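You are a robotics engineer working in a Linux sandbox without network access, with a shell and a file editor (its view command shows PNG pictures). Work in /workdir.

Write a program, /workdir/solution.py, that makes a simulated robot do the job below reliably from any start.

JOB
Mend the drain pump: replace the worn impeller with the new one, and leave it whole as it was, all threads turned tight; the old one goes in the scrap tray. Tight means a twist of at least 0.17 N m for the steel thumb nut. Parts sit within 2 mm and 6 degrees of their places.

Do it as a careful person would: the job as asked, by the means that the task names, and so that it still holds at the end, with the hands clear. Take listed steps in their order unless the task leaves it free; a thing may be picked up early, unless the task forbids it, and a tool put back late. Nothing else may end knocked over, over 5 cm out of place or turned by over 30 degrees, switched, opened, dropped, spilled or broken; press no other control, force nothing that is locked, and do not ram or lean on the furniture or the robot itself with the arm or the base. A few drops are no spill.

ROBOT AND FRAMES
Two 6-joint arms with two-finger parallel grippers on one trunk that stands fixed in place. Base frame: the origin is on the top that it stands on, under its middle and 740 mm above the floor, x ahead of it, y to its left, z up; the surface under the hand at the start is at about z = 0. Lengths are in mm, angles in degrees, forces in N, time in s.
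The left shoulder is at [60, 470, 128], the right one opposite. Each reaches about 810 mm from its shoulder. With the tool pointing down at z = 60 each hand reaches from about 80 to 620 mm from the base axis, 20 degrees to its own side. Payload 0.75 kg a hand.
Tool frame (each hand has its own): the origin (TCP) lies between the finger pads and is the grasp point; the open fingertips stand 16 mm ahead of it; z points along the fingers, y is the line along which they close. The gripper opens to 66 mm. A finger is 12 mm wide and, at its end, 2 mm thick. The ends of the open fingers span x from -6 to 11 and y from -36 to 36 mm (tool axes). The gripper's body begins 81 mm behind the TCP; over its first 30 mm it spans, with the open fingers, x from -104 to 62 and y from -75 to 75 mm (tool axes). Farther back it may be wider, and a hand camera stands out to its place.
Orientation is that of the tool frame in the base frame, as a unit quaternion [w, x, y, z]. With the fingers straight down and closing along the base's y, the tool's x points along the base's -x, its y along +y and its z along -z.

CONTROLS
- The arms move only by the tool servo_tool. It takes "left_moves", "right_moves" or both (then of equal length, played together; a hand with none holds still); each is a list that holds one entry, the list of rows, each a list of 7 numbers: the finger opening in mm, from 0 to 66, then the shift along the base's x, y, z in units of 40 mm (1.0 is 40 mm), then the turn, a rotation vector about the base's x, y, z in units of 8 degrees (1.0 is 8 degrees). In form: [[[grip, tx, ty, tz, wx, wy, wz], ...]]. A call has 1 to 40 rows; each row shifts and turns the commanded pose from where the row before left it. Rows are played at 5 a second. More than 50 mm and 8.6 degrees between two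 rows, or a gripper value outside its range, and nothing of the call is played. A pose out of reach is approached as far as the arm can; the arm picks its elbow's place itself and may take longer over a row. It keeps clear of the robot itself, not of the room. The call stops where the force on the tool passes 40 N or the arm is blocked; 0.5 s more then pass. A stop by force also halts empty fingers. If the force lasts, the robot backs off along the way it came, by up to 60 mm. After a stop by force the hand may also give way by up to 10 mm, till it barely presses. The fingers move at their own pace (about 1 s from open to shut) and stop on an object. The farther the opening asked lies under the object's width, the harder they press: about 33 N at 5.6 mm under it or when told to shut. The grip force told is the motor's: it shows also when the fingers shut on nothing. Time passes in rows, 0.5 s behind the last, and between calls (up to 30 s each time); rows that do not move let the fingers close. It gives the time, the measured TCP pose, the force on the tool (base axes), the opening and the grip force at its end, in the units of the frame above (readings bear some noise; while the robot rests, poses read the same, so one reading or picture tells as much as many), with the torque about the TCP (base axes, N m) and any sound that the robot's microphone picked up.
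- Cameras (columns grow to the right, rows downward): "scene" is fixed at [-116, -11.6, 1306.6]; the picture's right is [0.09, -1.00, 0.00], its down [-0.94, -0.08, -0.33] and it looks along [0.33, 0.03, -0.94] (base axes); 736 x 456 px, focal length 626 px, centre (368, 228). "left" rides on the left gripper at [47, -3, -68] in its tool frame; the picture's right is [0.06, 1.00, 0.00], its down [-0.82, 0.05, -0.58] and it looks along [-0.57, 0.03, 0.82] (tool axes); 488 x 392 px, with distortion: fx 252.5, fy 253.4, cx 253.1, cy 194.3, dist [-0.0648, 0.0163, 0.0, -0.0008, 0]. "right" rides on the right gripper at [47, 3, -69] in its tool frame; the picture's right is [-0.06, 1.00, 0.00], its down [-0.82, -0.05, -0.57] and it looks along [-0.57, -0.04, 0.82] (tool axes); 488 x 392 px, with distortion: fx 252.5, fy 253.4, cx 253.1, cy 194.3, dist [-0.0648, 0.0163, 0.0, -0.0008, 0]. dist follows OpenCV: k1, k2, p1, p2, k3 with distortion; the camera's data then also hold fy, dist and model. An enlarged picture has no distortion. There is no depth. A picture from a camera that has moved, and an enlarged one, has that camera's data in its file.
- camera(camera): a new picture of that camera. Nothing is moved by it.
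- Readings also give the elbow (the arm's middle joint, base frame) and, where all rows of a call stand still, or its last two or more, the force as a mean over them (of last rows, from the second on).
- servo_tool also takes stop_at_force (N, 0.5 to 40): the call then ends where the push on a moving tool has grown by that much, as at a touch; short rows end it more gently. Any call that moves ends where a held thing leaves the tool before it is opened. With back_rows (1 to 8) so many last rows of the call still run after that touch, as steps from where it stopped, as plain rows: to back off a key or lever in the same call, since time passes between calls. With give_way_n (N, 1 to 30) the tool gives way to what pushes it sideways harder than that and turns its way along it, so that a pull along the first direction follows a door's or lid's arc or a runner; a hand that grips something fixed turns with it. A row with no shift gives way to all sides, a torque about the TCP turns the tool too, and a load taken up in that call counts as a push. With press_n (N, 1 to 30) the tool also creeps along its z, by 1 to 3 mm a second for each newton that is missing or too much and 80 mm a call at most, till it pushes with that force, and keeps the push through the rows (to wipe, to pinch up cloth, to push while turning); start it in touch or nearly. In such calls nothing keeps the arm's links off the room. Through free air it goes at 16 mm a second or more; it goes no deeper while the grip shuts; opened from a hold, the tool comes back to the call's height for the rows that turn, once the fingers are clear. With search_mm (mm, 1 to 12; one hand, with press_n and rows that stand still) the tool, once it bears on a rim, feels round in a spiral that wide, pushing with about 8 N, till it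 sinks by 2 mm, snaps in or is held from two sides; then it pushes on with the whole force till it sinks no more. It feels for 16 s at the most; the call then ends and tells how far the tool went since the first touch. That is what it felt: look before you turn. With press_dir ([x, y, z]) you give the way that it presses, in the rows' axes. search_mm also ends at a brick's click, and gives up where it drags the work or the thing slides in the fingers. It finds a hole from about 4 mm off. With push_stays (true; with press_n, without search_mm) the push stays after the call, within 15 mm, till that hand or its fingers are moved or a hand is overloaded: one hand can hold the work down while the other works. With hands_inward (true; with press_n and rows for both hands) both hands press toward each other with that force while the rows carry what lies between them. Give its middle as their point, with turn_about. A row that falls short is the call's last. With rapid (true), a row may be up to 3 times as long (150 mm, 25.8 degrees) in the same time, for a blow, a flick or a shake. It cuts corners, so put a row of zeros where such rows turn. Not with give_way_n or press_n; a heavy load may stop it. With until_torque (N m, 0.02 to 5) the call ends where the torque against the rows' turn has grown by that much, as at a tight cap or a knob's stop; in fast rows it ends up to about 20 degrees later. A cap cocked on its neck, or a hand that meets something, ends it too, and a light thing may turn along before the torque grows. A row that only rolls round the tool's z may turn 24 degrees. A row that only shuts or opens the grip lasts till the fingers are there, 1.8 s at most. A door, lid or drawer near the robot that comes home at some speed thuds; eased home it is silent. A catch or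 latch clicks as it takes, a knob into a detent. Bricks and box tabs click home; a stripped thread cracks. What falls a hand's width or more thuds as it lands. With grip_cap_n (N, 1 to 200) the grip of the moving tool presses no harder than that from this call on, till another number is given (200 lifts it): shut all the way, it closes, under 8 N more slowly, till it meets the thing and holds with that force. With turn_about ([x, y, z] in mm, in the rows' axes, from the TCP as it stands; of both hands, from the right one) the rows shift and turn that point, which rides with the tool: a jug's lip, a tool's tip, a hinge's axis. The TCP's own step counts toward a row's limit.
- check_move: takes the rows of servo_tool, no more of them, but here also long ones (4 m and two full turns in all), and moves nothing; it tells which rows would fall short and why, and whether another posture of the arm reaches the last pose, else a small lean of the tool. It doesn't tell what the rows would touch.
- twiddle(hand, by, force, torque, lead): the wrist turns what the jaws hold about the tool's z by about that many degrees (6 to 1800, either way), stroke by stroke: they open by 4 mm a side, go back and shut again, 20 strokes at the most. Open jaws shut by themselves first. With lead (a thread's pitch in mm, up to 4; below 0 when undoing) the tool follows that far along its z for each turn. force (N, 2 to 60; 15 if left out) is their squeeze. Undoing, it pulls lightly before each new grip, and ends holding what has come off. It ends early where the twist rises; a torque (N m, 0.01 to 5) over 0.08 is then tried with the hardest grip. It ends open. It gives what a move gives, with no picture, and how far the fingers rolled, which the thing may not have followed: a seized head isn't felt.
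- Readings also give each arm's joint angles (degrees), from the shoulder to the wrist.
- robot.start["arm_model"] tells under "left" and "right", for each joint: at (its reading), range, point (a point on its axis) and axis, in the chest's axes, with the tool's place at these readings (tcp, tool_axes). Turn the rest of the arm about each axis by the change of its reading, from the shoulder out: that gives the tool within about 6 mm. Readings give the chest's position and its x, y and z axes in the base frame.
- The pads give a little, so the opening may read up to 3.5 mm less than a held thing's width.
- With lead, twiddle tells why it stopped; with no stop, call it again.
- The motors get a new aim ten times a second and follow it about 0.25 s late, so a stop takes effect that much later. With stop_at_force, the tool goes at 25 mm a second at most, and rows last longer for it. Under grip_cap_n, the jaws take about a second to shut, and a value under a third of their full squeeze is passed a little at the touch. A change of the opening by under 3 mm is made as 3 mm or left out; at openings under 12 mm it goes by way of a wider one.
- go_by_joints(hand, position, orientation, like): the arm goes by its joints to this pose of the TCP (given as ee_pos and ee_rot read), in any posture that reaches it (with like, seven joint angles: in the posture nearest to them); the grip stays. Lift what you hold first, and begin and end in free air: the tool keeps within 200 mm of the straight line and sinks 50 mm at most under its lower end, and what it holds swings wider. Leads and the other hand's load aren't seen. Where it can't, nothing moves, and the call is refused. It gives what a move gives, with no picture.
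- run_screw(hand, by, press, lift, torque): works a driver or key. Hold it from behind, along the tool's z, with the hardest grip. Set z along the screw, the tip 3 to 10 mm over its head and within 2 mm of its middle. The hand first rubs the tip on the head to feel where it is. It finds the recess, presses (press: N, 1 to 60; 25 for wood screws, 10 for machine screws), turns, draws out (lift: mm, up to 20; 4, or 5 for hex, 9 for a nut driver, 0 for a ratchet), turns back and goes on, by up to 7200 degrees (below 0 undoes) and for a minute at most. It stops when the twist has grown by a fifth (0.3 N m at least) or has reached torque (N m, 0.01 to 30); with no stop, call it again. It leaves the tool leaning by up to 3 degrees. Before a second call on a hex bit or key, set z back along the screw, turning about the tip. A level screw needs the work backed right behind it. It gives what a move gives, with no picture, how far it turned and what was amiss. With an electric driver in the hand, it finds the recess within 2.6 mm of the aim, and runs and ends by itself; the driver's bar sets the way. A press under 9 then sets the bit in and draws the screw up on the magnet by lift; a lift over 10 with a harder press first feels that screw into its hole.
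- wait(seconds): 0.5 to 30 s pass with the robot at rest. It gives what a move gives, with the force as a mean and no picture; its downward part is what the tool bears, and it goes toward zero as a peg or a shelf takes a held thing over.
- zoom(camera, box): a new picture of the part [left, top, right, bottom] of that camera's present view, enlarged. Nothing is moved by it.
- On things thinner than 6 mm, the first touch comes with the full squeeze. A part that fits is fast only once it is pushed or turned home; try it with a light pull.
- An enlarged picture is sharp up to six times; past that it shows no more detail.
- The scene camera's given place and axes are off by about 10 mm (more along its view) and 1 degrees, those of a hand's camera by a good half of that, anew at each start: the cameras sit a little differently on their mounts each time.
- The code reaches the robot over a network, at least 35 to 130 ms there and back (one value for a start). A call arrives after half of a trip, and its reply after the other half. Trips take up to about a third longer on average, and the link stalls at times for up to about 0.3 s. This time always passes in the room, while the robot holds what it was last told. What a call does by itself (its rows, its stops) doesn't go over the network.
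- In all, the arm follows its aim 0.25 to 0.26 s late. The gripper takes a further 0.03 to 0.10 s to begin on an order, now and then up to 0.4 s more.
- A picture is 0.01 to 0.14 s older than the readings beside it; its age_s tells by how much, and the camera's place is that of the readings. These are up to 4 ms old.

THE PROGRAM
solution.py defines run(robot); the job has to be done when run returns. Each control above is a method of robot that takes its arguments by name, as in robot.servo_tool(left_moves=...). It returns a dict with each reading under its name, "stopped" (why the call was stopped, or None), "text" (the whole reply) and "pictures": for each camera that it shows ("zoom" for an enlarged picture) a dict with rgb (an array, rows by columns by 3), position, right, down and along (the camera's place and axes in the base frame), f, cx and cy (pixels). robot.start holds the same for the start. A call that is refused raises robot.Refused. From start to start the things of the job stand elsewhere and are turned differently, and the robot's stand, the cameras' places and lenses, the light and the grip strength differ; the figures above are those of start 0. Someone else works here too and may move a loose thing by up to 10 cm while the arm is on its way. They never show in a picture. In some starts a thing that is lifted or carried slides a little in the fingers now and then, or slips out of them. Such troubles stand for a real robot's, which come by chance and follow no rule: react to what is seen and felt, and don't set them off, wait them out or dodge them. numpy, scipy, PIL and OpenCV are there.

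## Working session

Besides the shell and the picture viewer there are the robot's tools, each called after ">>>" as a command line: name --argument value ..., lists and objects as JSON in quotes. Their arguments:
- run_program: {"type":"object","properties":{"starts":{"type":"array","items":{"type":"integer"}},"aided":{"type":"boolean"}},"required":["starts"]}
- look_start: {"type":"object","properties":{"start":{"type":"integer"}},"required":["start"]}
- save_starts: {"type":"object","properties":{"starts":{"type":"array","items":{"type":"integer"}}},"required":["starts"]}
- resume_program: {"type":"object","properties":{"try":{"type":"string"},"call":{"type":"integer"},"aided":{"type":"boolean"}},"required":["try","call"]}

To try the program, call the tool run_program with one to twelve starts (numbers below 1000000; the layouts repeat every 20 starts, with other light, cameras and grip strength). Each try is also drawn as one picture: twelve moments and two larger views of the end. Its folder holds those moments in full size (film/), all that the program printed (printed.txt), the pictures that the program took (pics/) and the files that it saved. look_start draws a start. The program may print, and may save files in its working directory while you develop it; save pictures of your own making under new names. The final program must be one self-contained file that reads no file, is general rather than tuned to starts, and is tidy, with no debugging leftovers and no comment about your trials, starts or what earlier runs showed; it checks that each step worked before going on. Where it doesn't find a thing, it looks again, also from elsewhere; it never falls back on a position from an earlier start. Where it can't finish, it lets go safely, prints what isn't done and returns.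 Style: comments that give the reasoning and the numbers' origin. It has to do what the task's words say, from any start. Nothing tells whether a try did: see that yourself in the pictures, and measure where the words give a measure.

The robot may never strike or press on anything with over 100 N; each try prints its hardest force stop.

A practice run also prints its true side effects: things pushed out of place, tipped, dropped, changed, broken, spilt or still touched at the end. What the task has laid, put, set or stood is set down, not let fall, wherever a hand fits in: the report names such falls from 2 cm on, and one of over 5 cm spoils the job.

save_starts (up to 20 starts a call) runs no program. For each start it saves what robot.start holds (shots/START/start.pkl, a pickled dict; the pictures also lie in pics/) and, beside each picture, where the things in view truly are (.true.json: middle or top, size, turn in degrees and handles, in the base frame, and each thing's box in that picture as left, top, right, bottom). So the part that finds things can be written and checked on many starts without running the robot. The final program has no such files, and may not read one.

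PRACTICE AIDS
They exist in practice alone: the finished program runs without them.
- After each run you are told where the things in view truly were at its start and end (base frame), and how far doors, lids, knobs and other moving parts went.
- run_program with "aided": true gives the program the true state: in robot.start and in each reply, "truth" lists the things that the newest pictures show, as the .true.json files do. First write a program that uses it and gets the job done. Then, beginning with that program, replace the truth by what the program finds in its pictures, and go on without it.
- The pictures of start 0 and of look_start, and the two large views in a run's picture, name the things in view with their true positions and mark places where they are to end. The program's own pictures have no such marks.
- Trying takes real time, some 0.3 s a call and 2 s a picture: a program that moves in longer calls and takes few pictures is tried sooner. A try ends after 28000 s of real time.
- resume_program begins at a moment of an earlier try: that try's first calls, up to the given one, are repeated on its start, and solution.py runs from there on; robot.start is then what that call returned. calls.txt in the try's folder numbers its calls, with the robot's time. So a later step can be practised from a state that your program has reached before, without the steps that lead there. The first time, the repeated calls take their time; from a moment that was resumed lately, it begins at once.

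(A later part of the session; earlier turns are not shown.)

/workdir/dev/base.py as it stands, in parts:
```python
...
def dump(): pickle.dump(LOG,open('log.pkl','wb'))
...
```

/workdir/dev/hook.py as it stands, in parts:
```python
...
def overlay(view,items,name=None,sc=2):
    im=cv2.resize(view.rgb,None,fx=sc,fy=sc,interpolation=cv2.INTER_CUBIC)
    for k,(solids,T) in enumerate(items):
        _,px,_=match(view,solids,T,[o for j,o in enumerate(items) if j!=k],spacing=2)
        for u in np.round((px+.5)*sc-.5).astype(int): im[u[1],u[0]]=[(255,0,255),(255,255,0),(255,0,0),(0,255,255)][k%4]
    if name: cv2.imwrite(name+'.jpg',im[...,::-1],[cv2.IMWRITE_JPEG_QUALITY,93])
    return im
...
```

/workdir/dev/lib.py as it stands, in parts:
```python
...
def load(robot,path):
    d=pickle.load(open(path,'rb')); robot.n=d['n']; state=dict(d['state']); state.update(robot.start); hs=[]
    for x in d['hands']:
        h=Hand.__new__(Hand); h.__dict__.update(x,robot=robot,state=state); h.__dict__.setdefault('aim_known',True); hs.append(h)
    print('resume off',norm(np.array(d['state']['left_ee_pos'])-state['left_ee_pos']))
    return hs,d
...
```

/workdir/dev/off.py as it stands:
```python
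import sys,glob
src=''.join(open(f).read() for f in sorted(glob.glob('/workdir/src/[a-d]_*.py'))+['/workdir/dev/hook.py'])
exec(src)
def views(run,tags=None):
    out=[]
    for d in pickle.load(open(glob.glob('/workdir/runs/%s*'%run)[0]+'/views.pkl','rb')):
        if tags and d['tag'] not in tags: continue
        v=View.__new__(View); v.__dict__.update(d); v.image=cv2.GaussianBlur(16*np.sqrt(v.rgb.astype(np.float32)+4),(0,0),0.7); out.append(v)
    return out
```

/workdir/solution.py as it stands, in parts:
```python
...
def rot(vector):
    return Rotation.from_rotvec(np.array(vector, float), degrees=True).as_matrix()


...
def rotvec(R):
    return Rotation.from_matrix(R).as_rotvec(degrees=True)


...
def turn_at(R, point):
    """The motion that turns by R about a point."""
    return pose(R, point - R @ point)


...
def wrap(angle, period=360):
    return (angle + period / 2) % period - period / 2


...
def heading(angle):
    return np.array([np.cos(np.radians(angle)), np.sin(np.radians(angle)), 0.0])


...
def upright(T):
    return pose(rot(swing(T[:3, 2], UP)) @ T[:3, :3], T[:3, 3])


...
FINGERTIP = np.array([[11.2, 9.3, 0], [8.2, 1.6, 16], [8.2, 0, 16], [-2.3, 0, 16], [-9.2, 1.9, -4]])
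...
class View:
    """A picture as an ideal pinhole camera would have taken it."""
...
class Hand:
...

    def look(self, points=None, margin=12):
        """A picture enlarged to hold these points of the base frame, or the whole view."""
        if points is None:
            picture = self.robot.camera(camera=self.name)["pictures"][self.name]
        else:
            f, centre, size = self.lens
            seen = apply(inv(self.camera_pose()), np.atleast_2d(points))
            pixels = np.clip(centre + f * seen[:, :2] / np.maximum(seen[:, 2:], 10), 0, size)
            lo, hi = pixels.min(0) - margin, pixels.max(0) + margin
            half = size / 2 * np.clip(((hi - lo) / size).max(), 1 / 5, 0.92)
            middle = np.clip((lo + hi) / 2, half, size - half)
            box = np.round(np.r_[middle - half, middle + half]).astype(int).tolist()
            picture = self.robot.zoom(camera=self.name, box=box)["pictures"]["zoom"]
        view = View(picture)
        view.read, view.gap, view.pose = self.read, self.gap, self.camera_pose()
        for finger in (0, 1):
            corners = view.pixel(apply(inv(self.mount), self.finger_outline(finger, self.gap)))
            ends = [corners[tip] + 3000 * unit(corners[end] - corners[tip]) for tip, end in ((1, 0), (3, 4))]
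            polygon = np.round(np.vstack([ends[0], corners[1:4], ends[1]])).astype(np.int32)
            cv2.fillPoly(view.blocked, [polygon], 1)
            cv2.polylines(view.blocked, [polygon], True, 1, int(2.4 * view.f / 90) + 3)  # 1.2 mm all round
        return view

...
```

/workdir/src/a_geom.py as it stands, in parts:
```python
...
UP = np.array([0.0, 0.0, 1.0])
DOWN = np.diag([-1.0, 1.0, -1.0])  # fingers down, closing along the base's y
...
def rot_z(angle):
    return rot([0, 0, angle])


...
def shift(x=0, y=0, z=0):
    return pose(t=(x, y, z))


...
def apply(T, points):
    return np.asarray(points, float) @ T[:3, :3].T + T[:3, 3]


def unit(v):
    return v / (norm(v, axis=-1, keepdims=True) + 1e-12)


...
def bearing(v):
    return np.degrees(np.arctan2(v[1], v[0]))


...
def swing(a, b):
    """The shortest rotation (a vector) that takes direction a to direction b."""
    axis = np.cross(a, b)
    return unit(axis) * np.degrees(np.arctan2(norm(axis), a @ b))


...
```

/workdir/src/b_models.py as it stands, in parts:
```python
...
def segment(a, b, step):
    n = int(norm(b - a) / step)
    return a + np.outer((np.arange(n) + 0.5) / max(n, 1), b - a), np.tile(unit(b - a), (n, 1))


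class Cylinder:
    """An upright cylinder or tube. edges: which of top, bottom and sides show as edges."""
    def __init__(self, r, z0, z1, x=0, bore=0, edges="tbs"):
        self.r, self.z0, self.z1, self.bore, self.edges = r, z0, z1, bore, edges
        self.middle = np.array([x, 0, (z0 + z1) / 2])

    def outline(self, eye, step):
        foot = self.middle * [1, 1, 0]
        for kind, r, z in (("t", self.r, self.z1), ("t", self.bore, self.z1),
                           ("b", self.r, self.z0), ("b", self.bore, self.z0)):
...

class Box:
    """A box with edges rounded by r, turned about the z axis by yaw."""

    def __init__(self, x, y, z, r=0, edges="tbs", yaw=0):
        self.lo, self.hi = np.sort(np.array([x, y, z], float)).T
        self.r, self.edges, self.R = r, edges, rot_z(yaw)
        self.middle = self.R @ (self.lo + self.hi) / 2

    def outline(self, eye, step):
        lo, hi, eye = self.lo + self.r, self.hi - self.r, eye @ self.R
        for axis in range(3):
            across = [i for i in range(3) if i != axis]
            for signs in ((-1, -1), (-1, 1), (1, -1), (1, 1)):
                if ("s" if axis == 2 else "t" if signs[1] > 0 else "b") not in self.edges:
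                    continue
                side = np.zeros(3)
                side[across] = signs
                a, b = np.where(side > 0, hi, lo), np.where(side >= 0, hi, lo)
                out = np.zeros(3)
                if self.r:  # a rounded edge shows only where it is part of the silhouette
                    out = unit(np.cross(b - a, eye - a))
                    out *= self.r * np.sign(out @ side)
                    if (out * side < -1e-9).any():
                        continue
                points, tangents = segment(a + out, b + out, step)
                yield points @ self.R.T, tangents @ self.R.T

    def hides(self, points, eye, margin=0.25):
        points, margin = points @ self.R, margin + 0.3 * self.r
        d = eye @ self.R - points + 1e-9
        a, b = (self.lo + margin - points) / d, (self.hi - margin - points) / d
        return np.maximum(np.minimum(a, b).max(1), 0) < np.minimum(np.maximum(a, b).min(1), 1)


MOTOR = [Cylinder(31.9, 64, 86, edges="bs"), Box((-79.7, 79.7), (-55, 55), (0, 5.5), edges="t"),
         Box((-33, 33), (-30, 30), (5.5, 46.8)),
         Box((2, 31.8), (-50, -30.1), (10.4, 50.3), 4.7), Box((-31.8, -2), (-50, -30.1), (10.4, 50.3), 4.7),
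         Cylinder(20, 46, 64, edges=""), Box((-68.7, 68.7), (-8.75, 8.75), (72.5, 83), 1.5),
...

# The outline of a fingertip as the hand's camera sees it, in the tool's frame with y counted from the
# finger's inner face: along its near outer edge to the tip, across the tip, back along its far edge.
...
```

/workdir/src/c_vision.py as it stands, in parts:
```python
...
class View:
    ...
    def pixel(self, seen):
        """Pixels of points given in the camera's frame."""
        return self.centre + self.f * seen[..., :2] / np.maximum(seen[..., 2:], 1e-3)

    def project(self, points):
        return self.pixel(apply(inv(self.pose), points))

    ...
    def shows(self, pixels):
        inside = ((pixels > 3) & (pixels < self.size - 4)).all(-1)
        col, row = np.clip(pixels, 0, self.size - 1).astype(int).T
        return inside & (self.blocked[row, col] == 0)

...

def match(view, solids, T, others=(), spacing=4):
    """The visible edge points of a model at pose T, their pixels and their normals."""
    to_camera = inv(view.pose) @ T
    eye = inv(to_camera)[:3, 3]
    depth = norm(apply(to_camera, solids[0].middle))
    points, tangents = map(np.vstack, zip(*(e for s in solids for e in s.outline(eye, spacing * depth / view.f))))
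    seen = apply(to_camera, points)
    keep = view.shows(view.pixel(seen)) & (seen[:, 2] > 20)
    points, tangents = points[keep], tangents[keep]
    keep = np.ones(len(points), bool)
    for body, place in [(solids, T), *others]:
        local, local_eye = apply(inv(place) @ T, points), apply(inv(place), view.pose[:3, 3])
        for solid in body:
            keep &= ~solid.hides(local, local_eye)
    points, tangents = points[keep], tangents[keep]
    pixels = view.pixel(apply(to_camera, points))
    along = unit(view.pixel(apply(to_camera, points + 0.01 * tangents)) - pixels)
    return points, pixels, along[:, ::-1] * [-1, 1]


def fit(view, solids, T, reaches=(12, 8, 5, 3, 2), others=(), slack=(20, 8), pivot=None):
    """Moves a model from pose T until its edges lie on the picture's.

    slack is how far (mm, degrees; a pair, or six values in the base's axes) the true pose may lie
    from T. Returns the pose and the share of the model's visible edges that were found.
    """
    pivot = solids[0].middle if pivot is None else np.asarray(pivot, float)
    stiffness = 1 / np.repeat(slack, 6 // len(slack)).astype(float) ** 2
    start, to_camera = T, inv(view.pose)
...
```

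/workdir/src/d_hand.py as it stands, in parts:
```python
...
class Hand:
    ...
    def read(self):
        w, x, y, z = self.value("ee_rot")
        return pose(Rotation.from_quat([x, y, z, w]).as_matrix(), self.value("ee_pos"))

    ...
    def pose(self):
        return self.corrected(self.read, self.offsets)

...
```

View /workdir/m1.png

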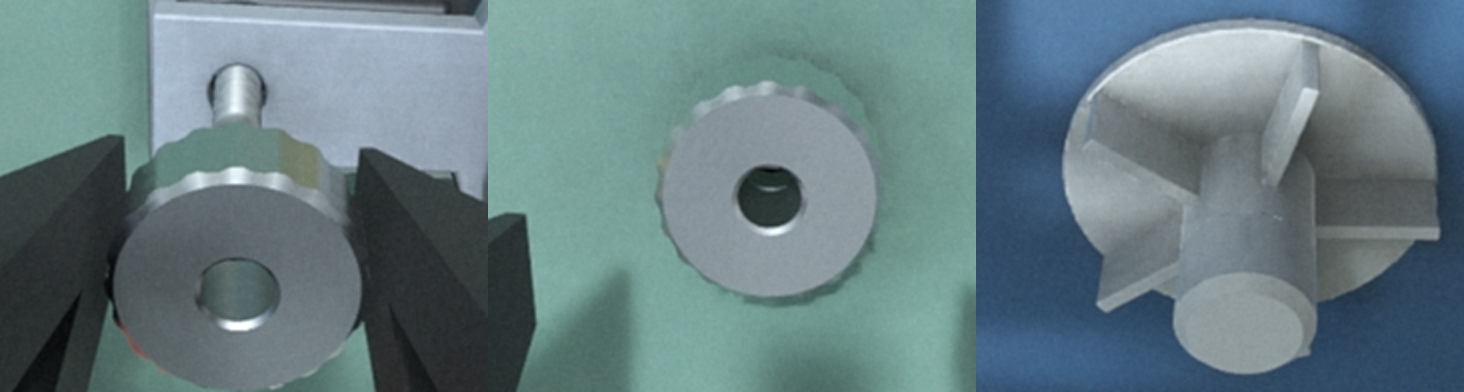

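```bash
cd /workdir; mkdir -p old; cp -r src old/src1; python3 - <<'EOF'
s=open('src/b_models.py').read()
head=s[:s.index("MOTOR = [")]
head=head.replace('''        self.r, self.z0, self.z1, self.bore, self.edges = r, z0, z1, bore, edges
        self.middle = np.array([x, 0, (z0 + z1) / 2])
''','''        self.r, self.z0, self.z1, self.bore, self.edges = r, z0, z1, bore, edges
        self.middle = np.array([x, 0, (z0 + z1) / 2])

    def moved(self, by):
        return Cylinder(self.r, self.z0 + by[2], self.z1 + by[2], self.middle[0] + by[0], self.bore, self.edges)
''')
old=head[head.index("class Box:"):]
new='''class Box:
    """A box along the axes, with its edges rounded by r."""

    def __init__(self, x, y, z, r=0, edges="tbs"):
        self.lo, self.hi = np.array([x, y, z], float).T
        self.r, self.edges = r, edges
        self.middle = (self.lo + self.hi) / 2

    def moved(self, by):
        return Box(*np.array([self.lo + by, self.hi + by]).T, self.r, self.edges)

    def outline(self, eye, step):
        lo, hi = self.lo + self.r, self.hi - self.r
        for axis in range(3):
            across = [i for i in range(3) if i != axis]
            for signs in ((-1, -1), (-1, 1), (1, -1), (1, 1)):
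                if ("s" if axis == 2 else "t" if signs[1] > 0 else "b") not in self.edges:
                    continue
                side = np.zeros(3)
                side[across] = signs
                a, b = np.where(side > 0, hi, lo), np.where(side >= 0, hi, lo)
                out = np.zeros(3)
                if self.r:  # a rounded edge shows only where it is part of the silhouette
                    out = unit(np.cross(b - a, eye - a))
                    out *= self.r * np.sign(out @ side)
                    if (out * side < -1e-9).any():
                        continue
                yield segment(a + out, b + out, step)

    def hides(self, points, eye, margin=0.25):
        margin += 0.3 * self.r
        d = eye - points + 1e-9
        a, b = (self.lo + margin - points) / d, (self.hi - margin - points) / d
        return np.maximum(np.minimum(a, b).max(1), 0) < np.minimum(np.maximum(a, b).min(1), 1)


'''
head=head.replace(old,new)
tail='''# The sizes of this pump, measured in pictures from several sides. Its frame lies on the table under the
# shaft, with the two studs along x and the yellow coils toward -y.
STUD = 60
COILS = np.array([0, -41, 34])
MOTOR = [Cylinder(31.9, 68, 86.1, bore=25.9, edges="ts"), Cylinder(31.9, 64, 68, edges="b"),  # housing
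         Cylinder(20, 46, 64, edges=""), Box((-9, 9), (28, 62), (64, 82), edges=""),  # neck, outlet
         Box((-79.7, 79.7), (-55, 55), (0, 5.5), edges="t"), Box((-33, 33), (-30, 30), (5.5, 46.8)),  # plate, stator
         Box((2, 31.8), (-50, -30.1), (10.4, 50.3), 4.7), Box((-31.8, -2), (-50, -30.1), (10.4, 50.3), 4.7),  # coils
         Box((-68.7, -29), (-8.75, 8.75), (72.5, 83), 1.5), Box((29, 68.7), (-8.75, 8.75), (72.5, 83), 1.5),  # arms
         Cylinder(3, 89, 110.3, -STUD, edges="ts"), Cylinder(3, 89, 110.3, STUD, edges="ts")]

# The loose parts, each from the middle of its foot.
IMPELLER = [Cylinder(8, 11.5, 26.8, edges="ts"), Cylinder(6.5, 26.8, 28.3, edges="t"),
            Cylinder(8, 3.4, 11.5, edges=""), Cylinder(23.2, 0, 3.4)]
STRAINER = [Cylinder(20, 7, 24, edges="ts"), Cylinder(18.5, 24, 25.5, edges="t"), Cylinder(30.1, 4.1, 7.1)]
COVER = [Cylinder(25, 6.1, 23.1), Cylinder(15, 23.1, 47.8, bore=11.85), Cylinder(31.1, 0.3, 5.8),
         Box((-70.8, -29), (-9.8, 9.8), (0, 6.2)), Box((29, 70.8), (-9.8, 9.8), (0, 6.2)),
         Cylinder(3.6, 6, 6.3, -STUD, edges="t"), Cylinder(3.6, 6, 6.3, STUD, edges="t")]
NUT = [Cylinder(11.85, 6.7, 16.2, bore=3.3, edges="bs"), Cylinder(11, 16.2, 17.1, bore=3.45, edges="t"),
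       Cylinder(11.85, 16.1, 16.2, edges="t")]

'''+s[s.index("# The outline of a fingertip"):]
open('src/b_models.py','w').write(head+tail)

s=open('src/c_vision.py').read()
old=s[s.index("def match("):s.index("def fit(")]
new='''def visible(view, solids, T, others=(), spacing=4):
    """The edge points of a model at pose T that no solid hides, with their pixels and normals."""
    to_camera = inv(view.pose) @ T
    eye = inv(to_camera)[:3, 3]
    depth = norm(apply(to_camera, solids[0].middle))
    points, tangents = map(np.vstack, zip(*(e for s in solids for e in s.outline(eye, spacing * depth / view.f))))
    keep = apply(to_camera, points)[:, 2] > 20
    for body, place in [(solids, T), *others]:
        local, local_eye = apply(inv(place) @ T, points), apply(inv(place), view.pose[:3, 3])
        for solid in body:
            keep &= ~solid.hides(local, local_eye)
    points, tangents = points[keep], tangents[keep]
    pixels = view.pixel(apply(to_camera, points))
    along = unit(view.pixel(apply(to_camera, points + 0.01 * tangents)) - pixels)
    return points, pixels, along[:, ::-1] * [-1, 1]


def match(view, solids, T, others=(), spacing=4):
    """Those of the visible edge points that lie in the picture and not behind a finger."""
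    points, pixels, normals = visible(view, solids, T, others, spacing)
    keep = view.shows(pixels)
    return points[keep], pixels[keep], normals[keep]


def search(view, solids, poses, radius, others=(), step=1.5, count=3):
    """The likeliest poses of a model among these and all within radius of them on their level.

    A pose scores by how much stronger the picture's slope is across its edges than along them, so that
    print and clutter average out.
    """
    scale = view.f * step / norm(poses[0][:3, 3] - view.pose[:3, 3])  # pixels per step
    smooth = cv2.GaussianBlur(view.image, (0, 0), max(0.5, 0.5 * scale))
    dx, dy = (cv2.Sobel(smooth, cv2.CV_32F, 1 - k, k) * max(1, scale / 2) / 4 for k in (0, 1))
    tensor = np.dstack([(dx * dx).sum(2), (dx * dy).sum(2), (dy * dy).sum(2)])
    span = np.arange(-(radius // step), radius // step + 1) * step
    grid = np.array([(x, y, 0) for x in span for y in span if np.hypot(x, y) <= radius])
    found = []
    for T in poses:
        points, _, normals = visible(view, solids, T, others, 2 * max(scale, 1))
        if len(points) < 12:
            continue
        pick = slice(None, None, len(points) // 100 + 1)
        pixels = view.project(apply(T, points[pick]) + grid[:, None])
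        shown = view.shows(pixels.reshape(-1, 2)).reshape(len(grid), -1)
        col, row = np.moveaxis(np.clip(np.round(pixels), 0, view.size - 1).astype(int), 2, 0)
        xx, xy, yy = np.moveaxis(tensor[row, col], 2, 0)
        nx, ny = normals[pick].T
        across = np.clip(xx * nx * nx + 2 * xy * nx * ny + yy * ny * ny, 0, xx + yy)
        across, along = np.sqrt(across), np.sqrt(xx + yy - across)
        score = (shown * (across - along) / (across + along + 8)).sum(1) / np.maximum(shown.sum(1), 0.7 * len(nx))
        for _ in range(count):
            best = np.argmax(score)
            found.append((score[best], shift(*grid[best]) @ T))
            score[norm(grid - grid[best], axis=1) < 4 * step] = -1
    return [T for _, T in sorted(found, key=lambda entry: -entry[0])[:count]]


'''
s=s.replace(old,new)
s=s.replace('''        inside = ((pixels > 3)''','''        pixels = np.reshape(pixels, (-1, 2))
        inside = ((pixels > 3)''').replace("view.shows(pixels.reshape(-1, 2)).reshape","view.shows(pixels).reshape")
open('src/c_vision.py','w').write(s)
EOF
cat > dev/t1.py <<'EOF'
exec(open('/workdir/dev/off.py').read())
ims=[]
def loose(v,solids,guess,yaws=(0,),radius=40):
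    t=time.time(); C=search(v,solids,[guess@pose(rot_z(y)) for y in yaws],radius); t=time.time()-t
    r=[fit(v,solids,T,(8,5,3,2),slack=(5,5,2,1,1,10)) for T in C]; T,sc=max(r,key=lambda x:x[1])
    print(v.tag,'%.2fs'%t,[round(x[1],2) for x in r],T[:3,3],swing(UP,T[:3,2])[:2],bearing(T[:3,0])); ims.append(overlay(v,[(solids,T)],sc=1))
def held(v,solids,z,yaw=0):
    ck=pickle.load(open('runs/009_start8/ck_hover.pkl','rb'))['hands'][0]; v.pose=ck['mount']
    T=pose(DOWN@rot_z(yaw),(0,0,z)); T,sc=fit(v,solids,T,(20,12,8,5,3,2),slack=(4,1.5,4,2,5,5)); print('held',v.tag,sc,T[:3,3],swing(-UP,T[:3,2])[:2]); ims.append(overlay(v,[(solids,T)],sc=1))
loose(views('014',['nutdown'])[0],NUT,shift(300,150,0))
loose(views('015',['coverdown'])[0],COVER,shift(405,100,0),range(0,180,4),15)
for v in views('016',['down','loose']): loose(v,STRAINER,shift(150,140,0))
for v in views('019',['new']): loose(v,IMPELLER,shift(344,285,4))
loose(views('019',['down'])[0],IMPELLER,shift(130,60,0))
for v in views('014',['nutgrip','nutlift']): held(v,NUT,23)
held(views('015',['coverheld'])[0],COVER,44,90)
for v in views('016',['held']): held(v,STRAINER,29)
for v in views('019',['held'])[-3:]: held(v,IMPELLER,31)
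cv2.imwrite('m1.png',np.vstack([np.hstack([ims[k] for k in r]) for r in ((0,1,8),(11,13,19))])[...,::-1])
EOF
python3 dev/t1.py
```

```text
nutdown 0.05s [0.7, 0.28, 0.24] [295.89 155.25   1.31] [-0.04 -0.28] 0.08787164510171482
coverdown 0.23s [0.84, 0.83, 0.84] [397.33 104.85   0.9 ] [-0.07  0.04] 90.5627010785025
down 0.07s [0.87, 0.43, 0.26] [151.19 144.81   0.83] [-0.29  0.06] -2.7778224896102754
loose 0.04s [0.93, 0.34, 0.31] [152.09 145.25  -1.56] [-0.02 -0.23] 2.8095078695960645
loose 0.04s [0.84, 0.23, 0.34] [151.76 145.39  -1.36] [ 0.15 -0.32] -0.5035746569133054
new 0.04s [0.74, 0.2, 0.15] [348.48 283.48   5.07] [-0.04 -0.29] -1.8591715411791099
new 0.03s [0.62, 0.23, 0.21] [348.29 281.74   4.39] [-0.48 -0.21] 1.4766218627771308
new 0.03s [0.78, 0.22, 0.28] [349.05 283.71   5.18] [-0.  -0.4] -3.335982686790208
new 0.03s [0.78, 0.27, 0.16] [348.96 283.08   4.86] [-0.13 -0.04] -6.781604153359638
down 0.03s [0.93, 0.26, 0.24] [134.2   64.5    0.65] [0.19 0.02] -0.17398159421645834
held nutgrip 0.785 [ 0.21  0.09 22.19] [-0.06 -0.94]
held nutlift 0.8922155688622755 [ 0.04  0.12 22.23] [-0.07 -1.35]
held nutlift 0.848314606741573 [ 0.24  0.1  17.66] [-0.02 -0.89]
held coverheld 0.8376623376623377 [-0.25 -0.17 42.73] [ 0.44 -0.48]
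held held 0.8646408839779005 [-0.43 -0.16 29.28] [ 0.85 -1.22]
held held 0.8403614457831325 [-0.39 -0.19 29.24] [ 0.9  -1.19]
held held 0.8449612403100775 [-0.34 -0.18 29.37] [ 0.86 -1.  ]
held held 0.7828282828282829 [ 0.56  0.13 30.41] [-0.   -0.51]
held held 0.7903225806451613 [ 1.11 -0.04 29.97] [0.19 0.02]
held held 0.812807881773399 [ 0.28 -0.25 30.91] [ 0.52 -0.55]
```

View /workdir/m1.png

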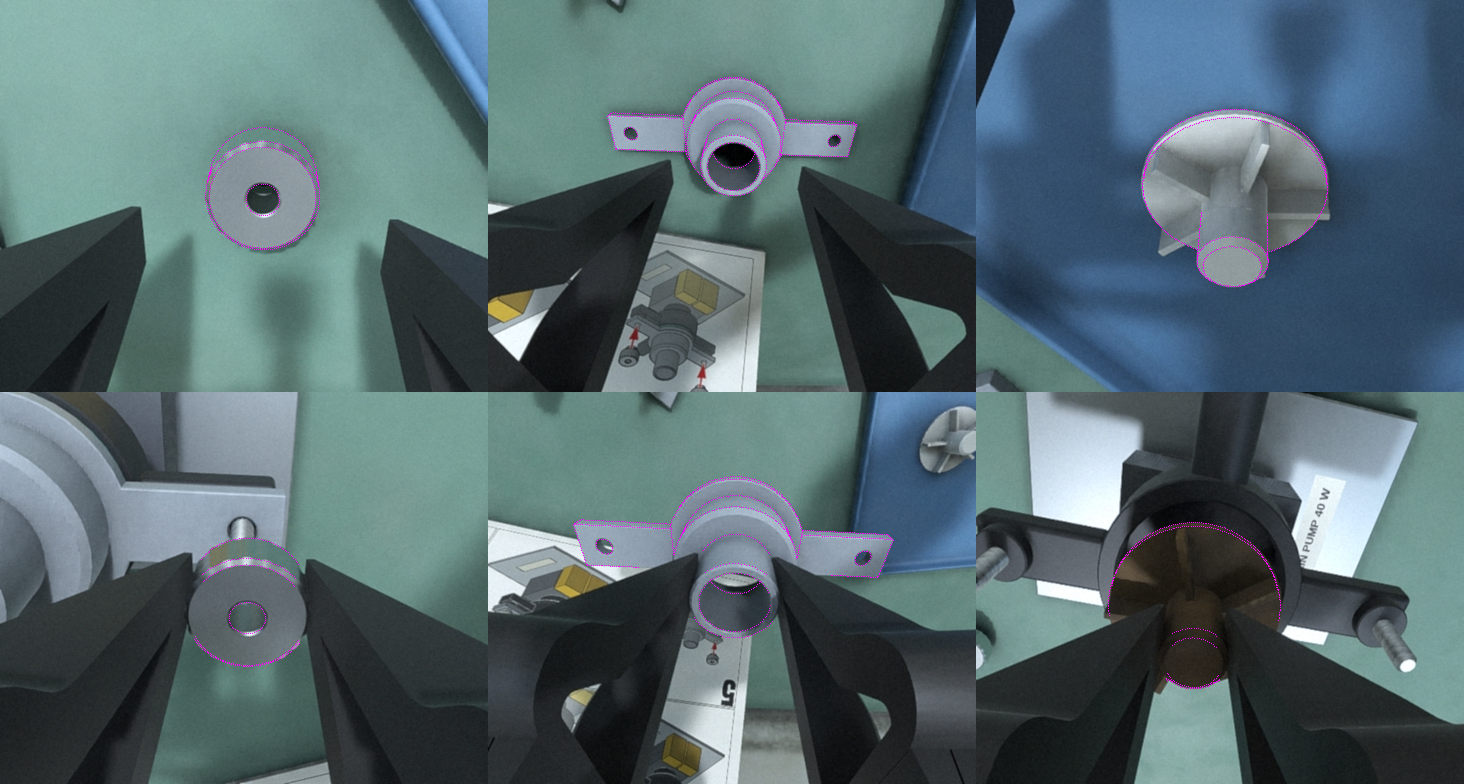

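```bash
cd /workdir; cat > src/d_hand.py <<'EOF'
# ---------------------------------------------------------------- one arm

PINCH = np.array([0, 0, 11.0])  # the point of the tool that parts are held at, 5 mm above the fingertips


class Trouble(Exception):
    """A step did not work and trying again did not help."""


class Lost(Exception):
    """The part has left the fingers, or never was between them."""


def tool(point, yaw, lean=0, at=(0, 0, 0)):
    """A tool pose: fingers down, turned by yaw, then leaning about the line along which they close.

    The tool's point `at` lies at `point`. At yaw 0 the hand's camera is on the robot's side; a positive
    lean points the fingers away from it.
    """
    return pose(rot_z(yaw) @ rot([0, -lean, 0]) @ DOWN, point) @ shift(*-np.array(at, float))


class Hand:
    def __init__(self, robot, name, state):
        self.robot, self.name, self.state = robot, name, state
        arm = robot.start["arm_model"][name]
        joints = np.array(arm["point"])
        self.shoulder = joints[1] + robot.start["chest position"]
        self.upper, self.fore = norm(joints[3] - joints[1]), norm(joints[5] - joints[3])
        self.length = norm(arm["tcp"] - joints[5])
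        self.side = np.sign(self.shoulder[1])
        self.grip = 66
        self.aim, self.aim_known = pose(DOWN, self.read[:3, 3]), False  # the command, from which the rows count
        self.offsets = np.zeros(6)  # true joint angles less those read
        first = View(robot.start["pictures"][name])
        self.given_mount = inv(self.read) @ first.given
        self.mount = self.finger_mount = self.given_mount  # the camera in the tool's frame
        self.lens = first.f, first.centre + 0.5, first.size
        self.pads = np.zeros((2, 3))  # how far each finger sits from where it should
        self.part, self.held = None, None  # what the fingers hold, and its pose in the tool's frame

    # -------- readings and the arm's geometry

    def value(self, key):
        return self.state[f"{self.name}_{key}"]

    @property
    def gap(self):
        return self.value("finger_gap")

    @property
    def read(self):
        w, x, y, z = self.value("ee_rot")
        return pose(Rotation.from_quat([x, y, z, w]).as_matrix(), self.value("ee_pos"))

    @property
    def pose(self):
        return self.corrected(self.read, self.offsets)

    def posture(self, T):
        """Wrist, elbow, the elbow's axis and the wrist's pitch axis of the elbow-up arm with its tool at T."""
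        wrist = apply(T, [0, 0, -self.length])
        span = wrist - self.shoulder
        across = unit(np.cross(UP, span))
        cos = (self.upper ** 2 + span @ span - self.fore ** 2) / (2 * self.upper * norm(span))
        elbow = self.shoulder + rot(-across * np.degrees(np.arccos(min(cos, 1)))) @ unit(span) * self.upper
        return wrist, elbow, across, unit(np.cross(wrist - elbow, T[:3, 2]))

    def corrected(self, T, offsets):
        """Where the tool at T gets to when each of the six joints turns by its offset."""
        wrist, elbow, across, pitch_axis = self.posture(T)
        joints = ((self.shoulder, UP), (self.shoulder, across), (elbow, across),
                  (wrist, unit(wrist - elbow)), (wrist, pitch_axis), (wrist, T[:3, 2]))
        for (point, axis), angle in reversed(list(zip(joints, offsets))):
            T = turn_at(rot(axis * angle), point) @ T
        return T

    def reading_for(self, T):
        aim = T
        for _ in range(3):
            aim = aim @ inv(self.corrected(aim, self.offsets)) @ T
        return aim

    def azimuth(self, point):
        return bearing(point - self.shoulder)

    def roll(self, T):
        """The last joint's angle: 0 with the camera toward the shoulder."""
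        pitch_axis = self.posture(T)[3]
        return np.degrees(np.arctan2(-T[:3, 0] @ pitch_axis, T[:3, 1] @ pitch_axis))

    def spare_reach(self, T):
        """How many mm the arm could stretch further at T; below 0 where a joint would be near its end."""
        wrist, elbow, _, _ = self.posture(T)
        limits = (118 - norm(swing(unit(wrist - elbow), T[:3, 2])), norm((T[:3, 3] - self.shoulder)[:2]) - 190)
        return self.upper + self.fore - norm(wrist - self.shoulder) if min(limits) > 0 else min(limits)

    def leaning(self, T, lean, about=PINCH):
        """T, leaning outward in the arm's plane about a point of the tool."""
        centre = apply(T, about)
        return turn_at(rot(-lean * np.cross(UP, heading(self.azimuth(centre)))), centre) @ T

    def lean_needed(self, T, spare=12, about=PINCH):
        return next((lean for lean in range(60) if self.spare_reach(self.leaning(T, lean, about)) >= spare), 60)

    def within_reach(self, T, spare=12, about=PINCH):
        return self.leaning(T, self.lean_needed(T, spare, about), about)

    def watching(self, point, distance, roll=0):
        """A pose from which the camera sees a point that far below the tool just ahead of the fingertips."""
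        at = (-0.3 * distance, 0, distance)
        return self.within_reach(tool(point, self.azimuth(point) + roll, at=at), about=at)

    # -------- motion

    def call(self, control, **options):
        reply = getattr(self.robot, control)(**options)
        self.state.update(reply)
        return reply

    def play(self, aims, **options):
        """Leads the commanded pose through these poses; returns why it stopped, if it did."""
        rows, last = [], self.aim
        for T in aims:
            rows.append([float(self.grip), *((T[:3, 3] - last[:3, 3]) / 40).tolist(),
                         *(rotvec(T[:3, :3] @ last[:3, :3].T) / 8).tolist()])
            last = T
        for k in range(0, len(rows), 40):
            stopped = self.call("servo_tool", **{f"{self.name}_moves": [rows[k:k + 40]]}, **options)["stopped"] or ""
            if stopped:
                break
        self.aim = last
        if stopped or "press_n" in options:
            # The robot has chosen a new command: near the reading, and tilted as before unless it says so.
            self.aim, self.aim_known = self.read, False
            if "measured" not in stopped:
                self.aim = pose(rot(swing(self.read[:3, 2], last[:3, 2])) @ self.read[:3, :3], self.read[:3, 3])
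        if self.part and ("left the tool" in stopped or self.gap < self.part.width - 5):
            raise Lost
        return stopped

    def sync(self):
        """Makes the robot's command equal to aim again; go_by_joints is the one control that takes a pose."""
        if not self.aim_known:
            x, y, z, w = Rotation.from_matrix(self.aim[:3, :3]).as_quat().tolist()
            self.call("go_by_joints", hand=self.name, position=self.aim[:3, 3].tolist(), orientation=[w, x, y, z],
                      like=self.value("joint angles"))
            self.aim_known = True

    def path(self, a, b, step):
        """Poses on the straight line from a to b, with the wrist rolling the way that its range allows."""
        leans = [swing(-UP, T[:3, 2]) for T in (a, b)]
        yaws = [self.azimuth(T[:3, 3]) + wrap(bearing(-(rot(-lean) @ T[:3, 0])) - self.azimuth(T[:3, 3]))
                for T, lean in zip((a, b), leans)]
        n = int(max(norm(b[:3, 3] - a[:3, 3]) / step, (abs(yaws[1] - yaws[0]) + norm(leans[1] - leans[0])) / 8)) + 1
        return [pose(rot(leans[0] + s * (leans[1] - leans[0])) @ rot_z(yaws[0] + s * (yaws[1] - yaws[0])) @ DOWN,
                     a[:3, 3] + s * (b[:3, 3] - a[:3, 3])) for s in np.arange(1, n + 1) / n]

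    def move(self, *targets, step=25, **options):
        """Moves the tool through these true poses."""
        stops = [self.aim] + [self.reading_for(T) for T in targets]
        return self.play([T for a, b in zip(stops, stops[1:]) for T in self.path(a, b, step)], **options)

    def travel(self, target, level):
        """Goes up, across with the pinch at least at this level, and down to target."""
        ends = [self.corrected(self.aim, self.offsets), target]
        tops = [self.within_reach(shift(z=max(0, level - apply(T, PINCH)[2])) @ T, spare=8) for T in ends]
        if self.move(*tops, target) and norm(self.error(target)[0]) > 20:
            raise Trouble(f"the {self.name} arm's way is blocked")
        self.sync()

    def nudge(self, offset, turn=(0, 0, 0), about=PINCH, rows=1, **options):
        """Shifts and turns the commanded pose (in the base's axes, about a point of the tool)."""
        centre = apply(self.aim, about)
        return self.play([shift(*(s * np.array(offset, float))) @ turn_at(rot(s * np.array(turn, float)), centre)
                          @ self.aim for s in np.arange(1, rows + 1) / rows], **options)

    def spin(self, angle, rise=0, step=23.9, **options):
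        """Rolls the last joint (clockwise from above if positive); such rows allow 24 degrees and 0.4 mm."""
        n = int(max(abs(angle) / step, abs(rise) / 0.39)) + 1
        return self.play([self.aim @ pose(rot_z(angle * s), (0, 0, -rise * s)) for s in np.arange(1, n + 1) / n],
                         **options)

    def spin_to(self, roll, **options):
        return self.spin(self.roll(self.aim) - roll, **options)

    def error(self, target, point=PINCH):
        """The shift of a point of the tool and the turn that would bring the tool to target."""
        now = self.pose
        return apply(target, point) - apply(now, point), rotvec(target[:3, :3] @ now[:3, :3].T)

    def trim(self, target, point=PINCH, within=(1.5, 2.5, 1.5), tries=6):
        """Brings a point of the tool to its place at target, within so many mm sideways and in height and
        so many degrees.

        Friction holds each joint until the command has moved some mm on and then lets it jump, so only
        what is out of bounds is corrected, and by 0.6 of its size.
        """
        for _ in range(tries):
            offset, turn = self.error(target, point)
            out = np.array([norm(offset[:2]), abs(offset[2]), norm(turn)]) > within
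            if not out.any():
                break
            self.nudge(0.6 * offset * out[[0, 0, 1]], 0.6 * turn * out[2], point)
        note("trim", _, *self.error(target, point))  # DBG

    def set_grip(self, opening, **options):
        self.grip = opening
        self.nudge((0, 0, 0), rows=2, **options)
        return self.gap

    # -------- the hand's camera

    def camera_pose(self):
        return self.pose @ self.mount

    def finger_outline(self, finger, gap):
        sign = (1, -1)[finger]
        return (FINGERTIP + [0, gap / 2, 0]) * [1, sign, 1] + self.pads[finger]

EOF
python3 - <<'EOF'
o=open('/workdir/old/src1/d_hand.py').read()
open('/workdir/src/d_hand.py','a').write(o[o.index("    def look(self"):])
EOF
cat > src/e_job.py <<'EOF'
# ---------------------------------------------------------------- the parts and the work on them

PUMP_BOX = [(x, y, z) for x in (-80, 80) for y, z in ((-55, 0), (55, 0), (0, 112))]
THREAD = 6  # a nut comes free 6 mm above its seat, after six turns
FOUND = 0.55  # a right fit finds 0.6 to 0.95 of a model's edges, a wrong one up to 0.45


class Part:
    """A loose part. seat: where its foot sits in the pump's frame. entry: how far above that it first meets
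    the pump. pinch, width, squeeze: at what height, across how many mm and how hard it is held."""

    def __init__(self, name, solids, seat, entry, pinch, width, squeeze, radius):
        self.name, self.solids, self.seat, self.entry = name, solids, np.array(seat, float), entry
        self.pinch, self.width, self.squeeze, self.radius = pinch, width, squeeze, radius
        self.round = solids is not COVER
        self.fitted, self.pose = True, None  # it is either home on the pump or stands somewhere

    def box(self, T, margin=0):
        r = self.radius + margin
        return apply(T, [(x, y, z) for x in (-r, r) for y in (-r, r) for z in (0, self.pinch + 12)])


class Job:
    def __init__(self, robot):
        state = dict(robot.start)
        self.robot = robot
        self.left, self.right = self.hands = [Hand(robot, name, state) for name in ("left", "right")]
        self.nuts = [Part("thumb nut", NUT, (x, 0, 95.3), 16.1, 12, 23, 33, 12) for x in (-STUD, STUD)]
        self.cover = Part("cover", COVER, (0, 0, 89.2), 22.2, 35, 29, 33, 72)
        self.strainer = Part("strainer", STRAINER, (0, 0, 82.1), 4.1, 19, 39, 14, 30)  # thin plastic
        self.worn, self.new = (Part(name, IMPELLER, (0, 0, 68.2), 15.5, 22, 15, 33, 24)
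                               for name in ("worn impeller", "new impeller"))
        self.new.fitted = False
        self.parts = [*self.nuts, self.cover, self.strainer, self.worn, self.new]
        self.pump = None

    # -------- seeing

    def pump_solids(self):
        return MOTOR + [solid.moved(part.seat) for part in self.parts if part.fitted for solid in part.solids]

    def see_pump(self, hand):
        """Refreshes the pump's pose as this hand sees it from where it is."""
        view, solids = hand.look(apply(self.pump, PUMP_BOX)), self.pump_solids()
        others = [(hand.part.solids, hand.pose @ hand.held)] if hand.part else []

        def refine(T):
            return fit(view, solids, T, (10, 6, 4, 3, 2), others, (8, 8, 2, 0.5, 0.5, 5), 90 * UP)
        T, score = refine(self.pump)
        if score < 0.75:
            turned = [self.pump @ pose(rot_z(yaw)) for yaw in range(-12, 13, 3)]
            T, score = max([(T, score), *map(refine, search(view, solids, turned, 30, others))], key=lambda r: r[1])
        note("pump", score, apply(T, 100 * UP) - apply(self.pump, 100 * UP), rotvec(T[:3, :3] @ self.pump[:3, :3].T), view=view, items=[(solids, T), *others])  # DBG
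        if score < FOUND:
            raise Trouble("the pump is not where it was")
        self.pump = T

    def see_held(self, hand):
        """Refreshes the held part's pose in the fingers, where it may have slid."""
        part = hand.part
        view = hand.look(part.box(hand.pose @ hand.held, 3))
        view.pose = hand.mount  # so the fit is in the tool's frame, where the pads centre the part in y
        held, score = fit(view, part.solids, hand.held, (24, 14, 8, 5, 3, 2), slack=(4, 1, 4, 1.5, 5, 5),
                          pivot=part.pinch * UP)
        note("held", score, apply(held, part.pinch * UP), swing(-UP, held[:3, 2]), view=view, items=[(part.solids, held)])  # DBG
        if score >= FOUND:
            hand.held = held
        return score >= FOUND

    def see_loose(self, hand, part, radius):
        """Looks for a part that stands within radius of where it was."""
        view = hand.look(part.box(part.pose, radius))
        poses = [part.pose]
        if not part.round:
            poses = [T @ pose(rot_z(yaw)) for T in search(view, part.solids[:3], poses, radius)
                     for yaw in range(0, 180, 3)]
        fits = [fit(view, part.solids, T, (8, 5, 3, 2), slack=(5, 5, 2, 1, 1, 5))
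                for T in search(view, part.solids, poses, radius if part.round else 2)]
        T, score = max(fits, key=lambda r: r[1], default=(part.pose, 0))
        note("loose", part.name, score, T[:3, 3], T[:3, 3] - part.pose[:3, 3], view=view, items=[(part.solids, T)])  # DBG
        if score >= FOUND:
            part.pose = upright(T)
        return score >= FOUND

    # -------- handling

    def level(self, hand):
        """The pinch's height at which the fingers or what they hold pass 15 mm over the pump's spout."""
        return 137 + 15 + (hand.part.pinch if hand.part else 5)

    def home(self, part, above=0):
        return self.pump @ shift(*(part.seat + above * UP))

    def grasp(self, hand, part, at, to):
        """The tool's pose for taking a part at one pose, such that the arm reaches the other pose too."""
        here, there = (apply(T, part.pinch * UP) for T in (at, to))
        lean = max(hand.lean_needed(tool(point, hand.azimuth(point), at=PINCH), spare=8) for point in (here, there))
        yaw = hand.azimuth(here)
        if not part.round:  # the wrist is to be straight where the cover's turn matters: on the pump
            yaw += wrap(hand.azimuth(there) + bearing(at[:3, 0]) - bearing(to[:3, 0]) - yaw, 180)
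        return tool(here, yaw, lean, PINCH)

    def close_on(self, hand, part, T, squeeze=None):
        gap = hand.set_grip(0, grip_cap_n=squeeze or part.squeeze)
        if abs(gap - part.width) > 2.5:
            raise Lost
        hand.part, hand.held = part, inv(hand.pose) @ T

    def let_go(self, hand):
        part, hand.part = hand.part, None
        hand.set_grip(part.width + 14)

    def pick(self, hand, part, to):
        """Takes a part that stands on the table or in the tray."""
        hand.set_grip(min(66, part.width + 24))
        hand.travel(hand.watching(apply(part.pose, part.pinch * UP), 70), self.level(hand))
        if not self.see_loose(hand, part, 30):
            raise Lost
        grasp = self.grasp(hand, part, part.pose, to)
        hand.move(hand.within_reach(shift(z=35) @ grasp, spare=5), shift(z=22) @ grasp)
        hand.trim(shift(z=22) @ grasp, within=(2, 4, 2))
        if not self.see_loose(hand, part, 8):
            raise Lost
        grasp = self.grasp(hand, part, part.pose, to)
        hand.nudge(hand.error(grasp)[0], rows=3)
        hand.trim(grasp)
        self.close_on(hand, part, part.pose)
        hand.nudge(25 * UP, rows=3)
        self.see_held(hand)

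    def lower(self, hand, height):
        """Lowers the held part until its foot is at this height or it rests; returns how far above it is."""
        def above():
            return (hand.pose @ hand.held)[2, 3] - height
        for _ in range(4):
            before = above()
            # 8 mm beyond makes up for the arm's lag and presses with some 8 N at the most.
            stopped = hand.nudge(-(before + 8) * UP, rows=int((before + 8) / 5) + 1, stop_at_force=6)
            note("lower", before, above(), hand.value("ft_force"), bool(stopped))  # DBG
            if above() < 1.5 or before - above() < 1.5:
                break
        return above()

    def put_down(self, hand, place):
        """Stands the held part on a level surface at this point."""
        part = hand.part
        self.see_held(hand)
        turn = rot_z(hand.azimuth(place) - bearing(-hand.pose[:3, 0]))
        standing = pose(turn @ upright(hand.pose @ hand.held)[:3, :3], place)
        hand.travel(hand.within_reach(shift(z=25) @ standing @ inv(hand.held), spare=5), self.level(hand))
        self.see_held(hand)
        hand.move(shift(z=12) @ standing @ inv(hand.held))
        self.lower(hand, place[2])
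        part.pose = upright(hand.pose @ hand.held)
        part.pose[2, 3] = place[2]
        self.let_go(hand)
        hand.nudge(35 * UP, rows=3)

    def goal(self, hand, above):
        """The tool's pose that holds its part upright this far above its seat, with the wrist's roll kept."""
        part = hand.part
        home, now = self.home(part, above), hand.pose @ hand.held
        yaw = bearing(now[:3, 0]) - bearing(home[:3, 0]) + hand.azimuth(home[:3, 3]) - hand.azimuth(now[:3, 3])
        return home @ pose(rot_z(yaw if part.round else 180 * round(yaw / 180))) @ inv(hand.held)

    def line_up(self, hand):
        """Holds the part 6 mm over the place where it enters the pump."""
        part = hand.part
        self.see_pump(hand)
        self.see_held(hand)
        foot = hand.held[:3, 3]
        hand.trim(self.goal(hand, part.entry + 6), foot, (0.7, 3, 1.0), tries=10)
EOF
cat > dev/hook.py <<'EOF'


# ======== dev hooks
import os, pickle, time, copyreg
np.set_printoptions(precision=2, suppress=True, linewidth=200)
class Rec:
    me=None
    def __init__(s, robot): s.r=robot; s.start=robot.start; s.Refused=robot.Refused; s.n=0; s.truth=robot.start.get('truth'); Rec.me=s
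    def __getattr__(s, k):
        def f(**kw):
            r=getattr(s.r,k)(**kw); s.n+=1
            if r.get('truth'): s.truth=r['truth']
            e=[l for l in extra(r) if 'as much as was asked' not in l] if not r.get('pictures') else []
            if e: print('   [%d %s]'%(s.n,k),' | '.join(e)[:260])
            return r
        return f
VIEWS=[]
def keep(view,tag,**kw):
    d={k:v for k,v in view.__dict__.items() if k!='image'}; d.update(kw,tag=tag); VIEWS.append(d)
def overlay(view,items,name=None,sc=2):
    im=cv2.resize(view.rgb,None,fx=sc,fy=sc,interpolation=cv2.INTER_CUBIC)
    for k,(solids,T) in enumerate(items):
        _,px,_=match(view,solids,T,[o for j,o in enumerate(items) if j!=k],spacing=3)
        for u in np.round((px+.5)*sc-.5).astype(int): im[u[1],u[0]]=[(255,0,255),(255,255,0),(255,0,0),(0,255,255)][k%4]
    if name: cv2.imwrite(name+'.jpg',im[...,::-1],[cv2.IMWRITE_JPEG_QUALITY,93])
    return im
def note(tag,*a,view=None,items=()):
    n=Rec.me.n if Rec.me else 0
    print(n,tag,*[round(float(x),2) if isinstance(x,(float,np.floating)) else x for x in a])
    if view is not None and Rec.me:
        os.makedirs('v',exist_ok=True); overlay(view,items,'v/%04d_%s'%(n,tag),1)
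        d={k:v for k,v in view.__dict__.items() if k!='image'}; d.update(tag=tag,poses=[T for _,T in items]); pickle.dump(d,open('v/%04d_%s.pkl'%(n,tag),'wb'))
def true_thing(robot,name): return [t for t in robot.truth or [] if t['name']==name and 'centre' in t]
def tt(robot,name): return [(t['centre'],t['yaw'],t['tilt']) for t in true_thing(robot,name)]
def show(h,t=''):
    T=h.pose; print('  ',t,'n',h.robot.n,'p',T[:3,3],'lean',swing(-UP,T[:3,2])[:2],'F',h.value('ft_force'),'T',h.value('ft_torque'),'gap',h.gap,h.value('gripper_force'),'roll %.1f'%h.roll(h.read))
def extra(r): return [l for l in r['text'].split('\n') if not l.startswith(('left_','right_','chest','clock','left j','right j'))]
SOLIDS=('IMPELLER','STRAINER','COVER','NUT')
def save_job(job,name):
    ix=lambda p: None if p is None else job.parts.index(p)
    d=dict(n=job.robot.n,state={k:v for k,v in job.left.state.items() if k!='pictures'},
        hands=[dict({k:v for k,v in h.__dict__.items() if k not in('robot','state')},part=ix(h.part)) for h in job.hands],
        parts=[{k:v for k,v in p.__dict__.items() if k in('fitted','pose')} for p in job.parts],
        job={k:v for k,v in job.__dict__.items() if k not in('robot','left','right','hands','parts','nuts','cover','strainer','worn','new')})
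    pickle.dump(d,open('ck_%s.pkl'%name,'wb')); print('CKPT',name,job.robot.n)
def load_job(robot,path,start=8):
    d=pickle.load(open(path,'rb')); now=robot.start; robot.start=pickle.load(open('/workdir/shots/%d/start.pkl'%(start%20),'rb'))
    job=Job(robot); robot.start=now; robot.n=d['n']; st=job.left.state; st.update(d['state']); st.update(now)
    for h,x in zip(job.hands,d['hands']):
        h.__dict__.update(x); h.part=None if x.get('part') is None else job.parts[x['part']]
    for p,x in zip(job.parts,d.get('parts',[])): p.__dict__.update(x)
    job.__dict__.update(d.get('job',{})); print('resume off',norm(np.array(d['state']['left_ee_pos'])-st['left_ee_pos']))
    return job,d
EOF
cat > b.sh <<'EOF'
#!/bin/bash
cat src/[a-f]_*.py dev/hook.py $1 > solution.py; python3 -m py_compile solution.py
EOF
cat > dev/e16.py <<'EOF'
def run(robot):
    robot=Rec(robot); job,d=load_job(robot,'/workdir/runs/019_start8/ck_empty.pkl'); h=job.left; job.pump=d['P']
    for p,xy in zip(job.parts,((296,155,0),(238,163,0),(397,105,0),(151,144,0),(134,64,0),(348,283,4))): p.fitted=False; p.pose=shift(*xy)
    p=job.new; job.pick(h,p,job.home(p,p.entry+10))
    h.travel(job.goal(h,p.entry+10),job.level(h)); save_job(job,'imp')
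    for k in range(4):
        job.line_up(h); z=job.home(p)[2,3]
        job.lower(h,z); print((inv(job.home(p))@h.pose@h.held)[:3,3]); h.look(); print(tt(robot,'new impeller'),tt(robot,'pump motor'))
        for i in range(3):
            h.spin_to(100*(-1)**i,press_n=10); print('   pressed',(inv(job.home(p))@h.pose@h.held)[:3,3],h.value('ft_force'))
        job.see_held(h); print(tt(robot,'new impeller'),tt(robot,'pump motor'))
        if k==3: break
        for i in range(6): h.spin_to(140*(-1)**(i+1),rise=4.6)
        h.move(job.goal(h,p.entry+20)); h.sync(); h.spin_to(0); h.move(job.goal(h,p.entry+10))
    job.let_go(h); p.fitted=True; h.nudge(40*UP,rows=3); h.sync(); h.spin_to(0); job.see_pump(h); print(tt(robot,'new impeller')); save_job(job,'impin')
EOF
./b.sh dev/e16.py
```

```text
(no output)
```

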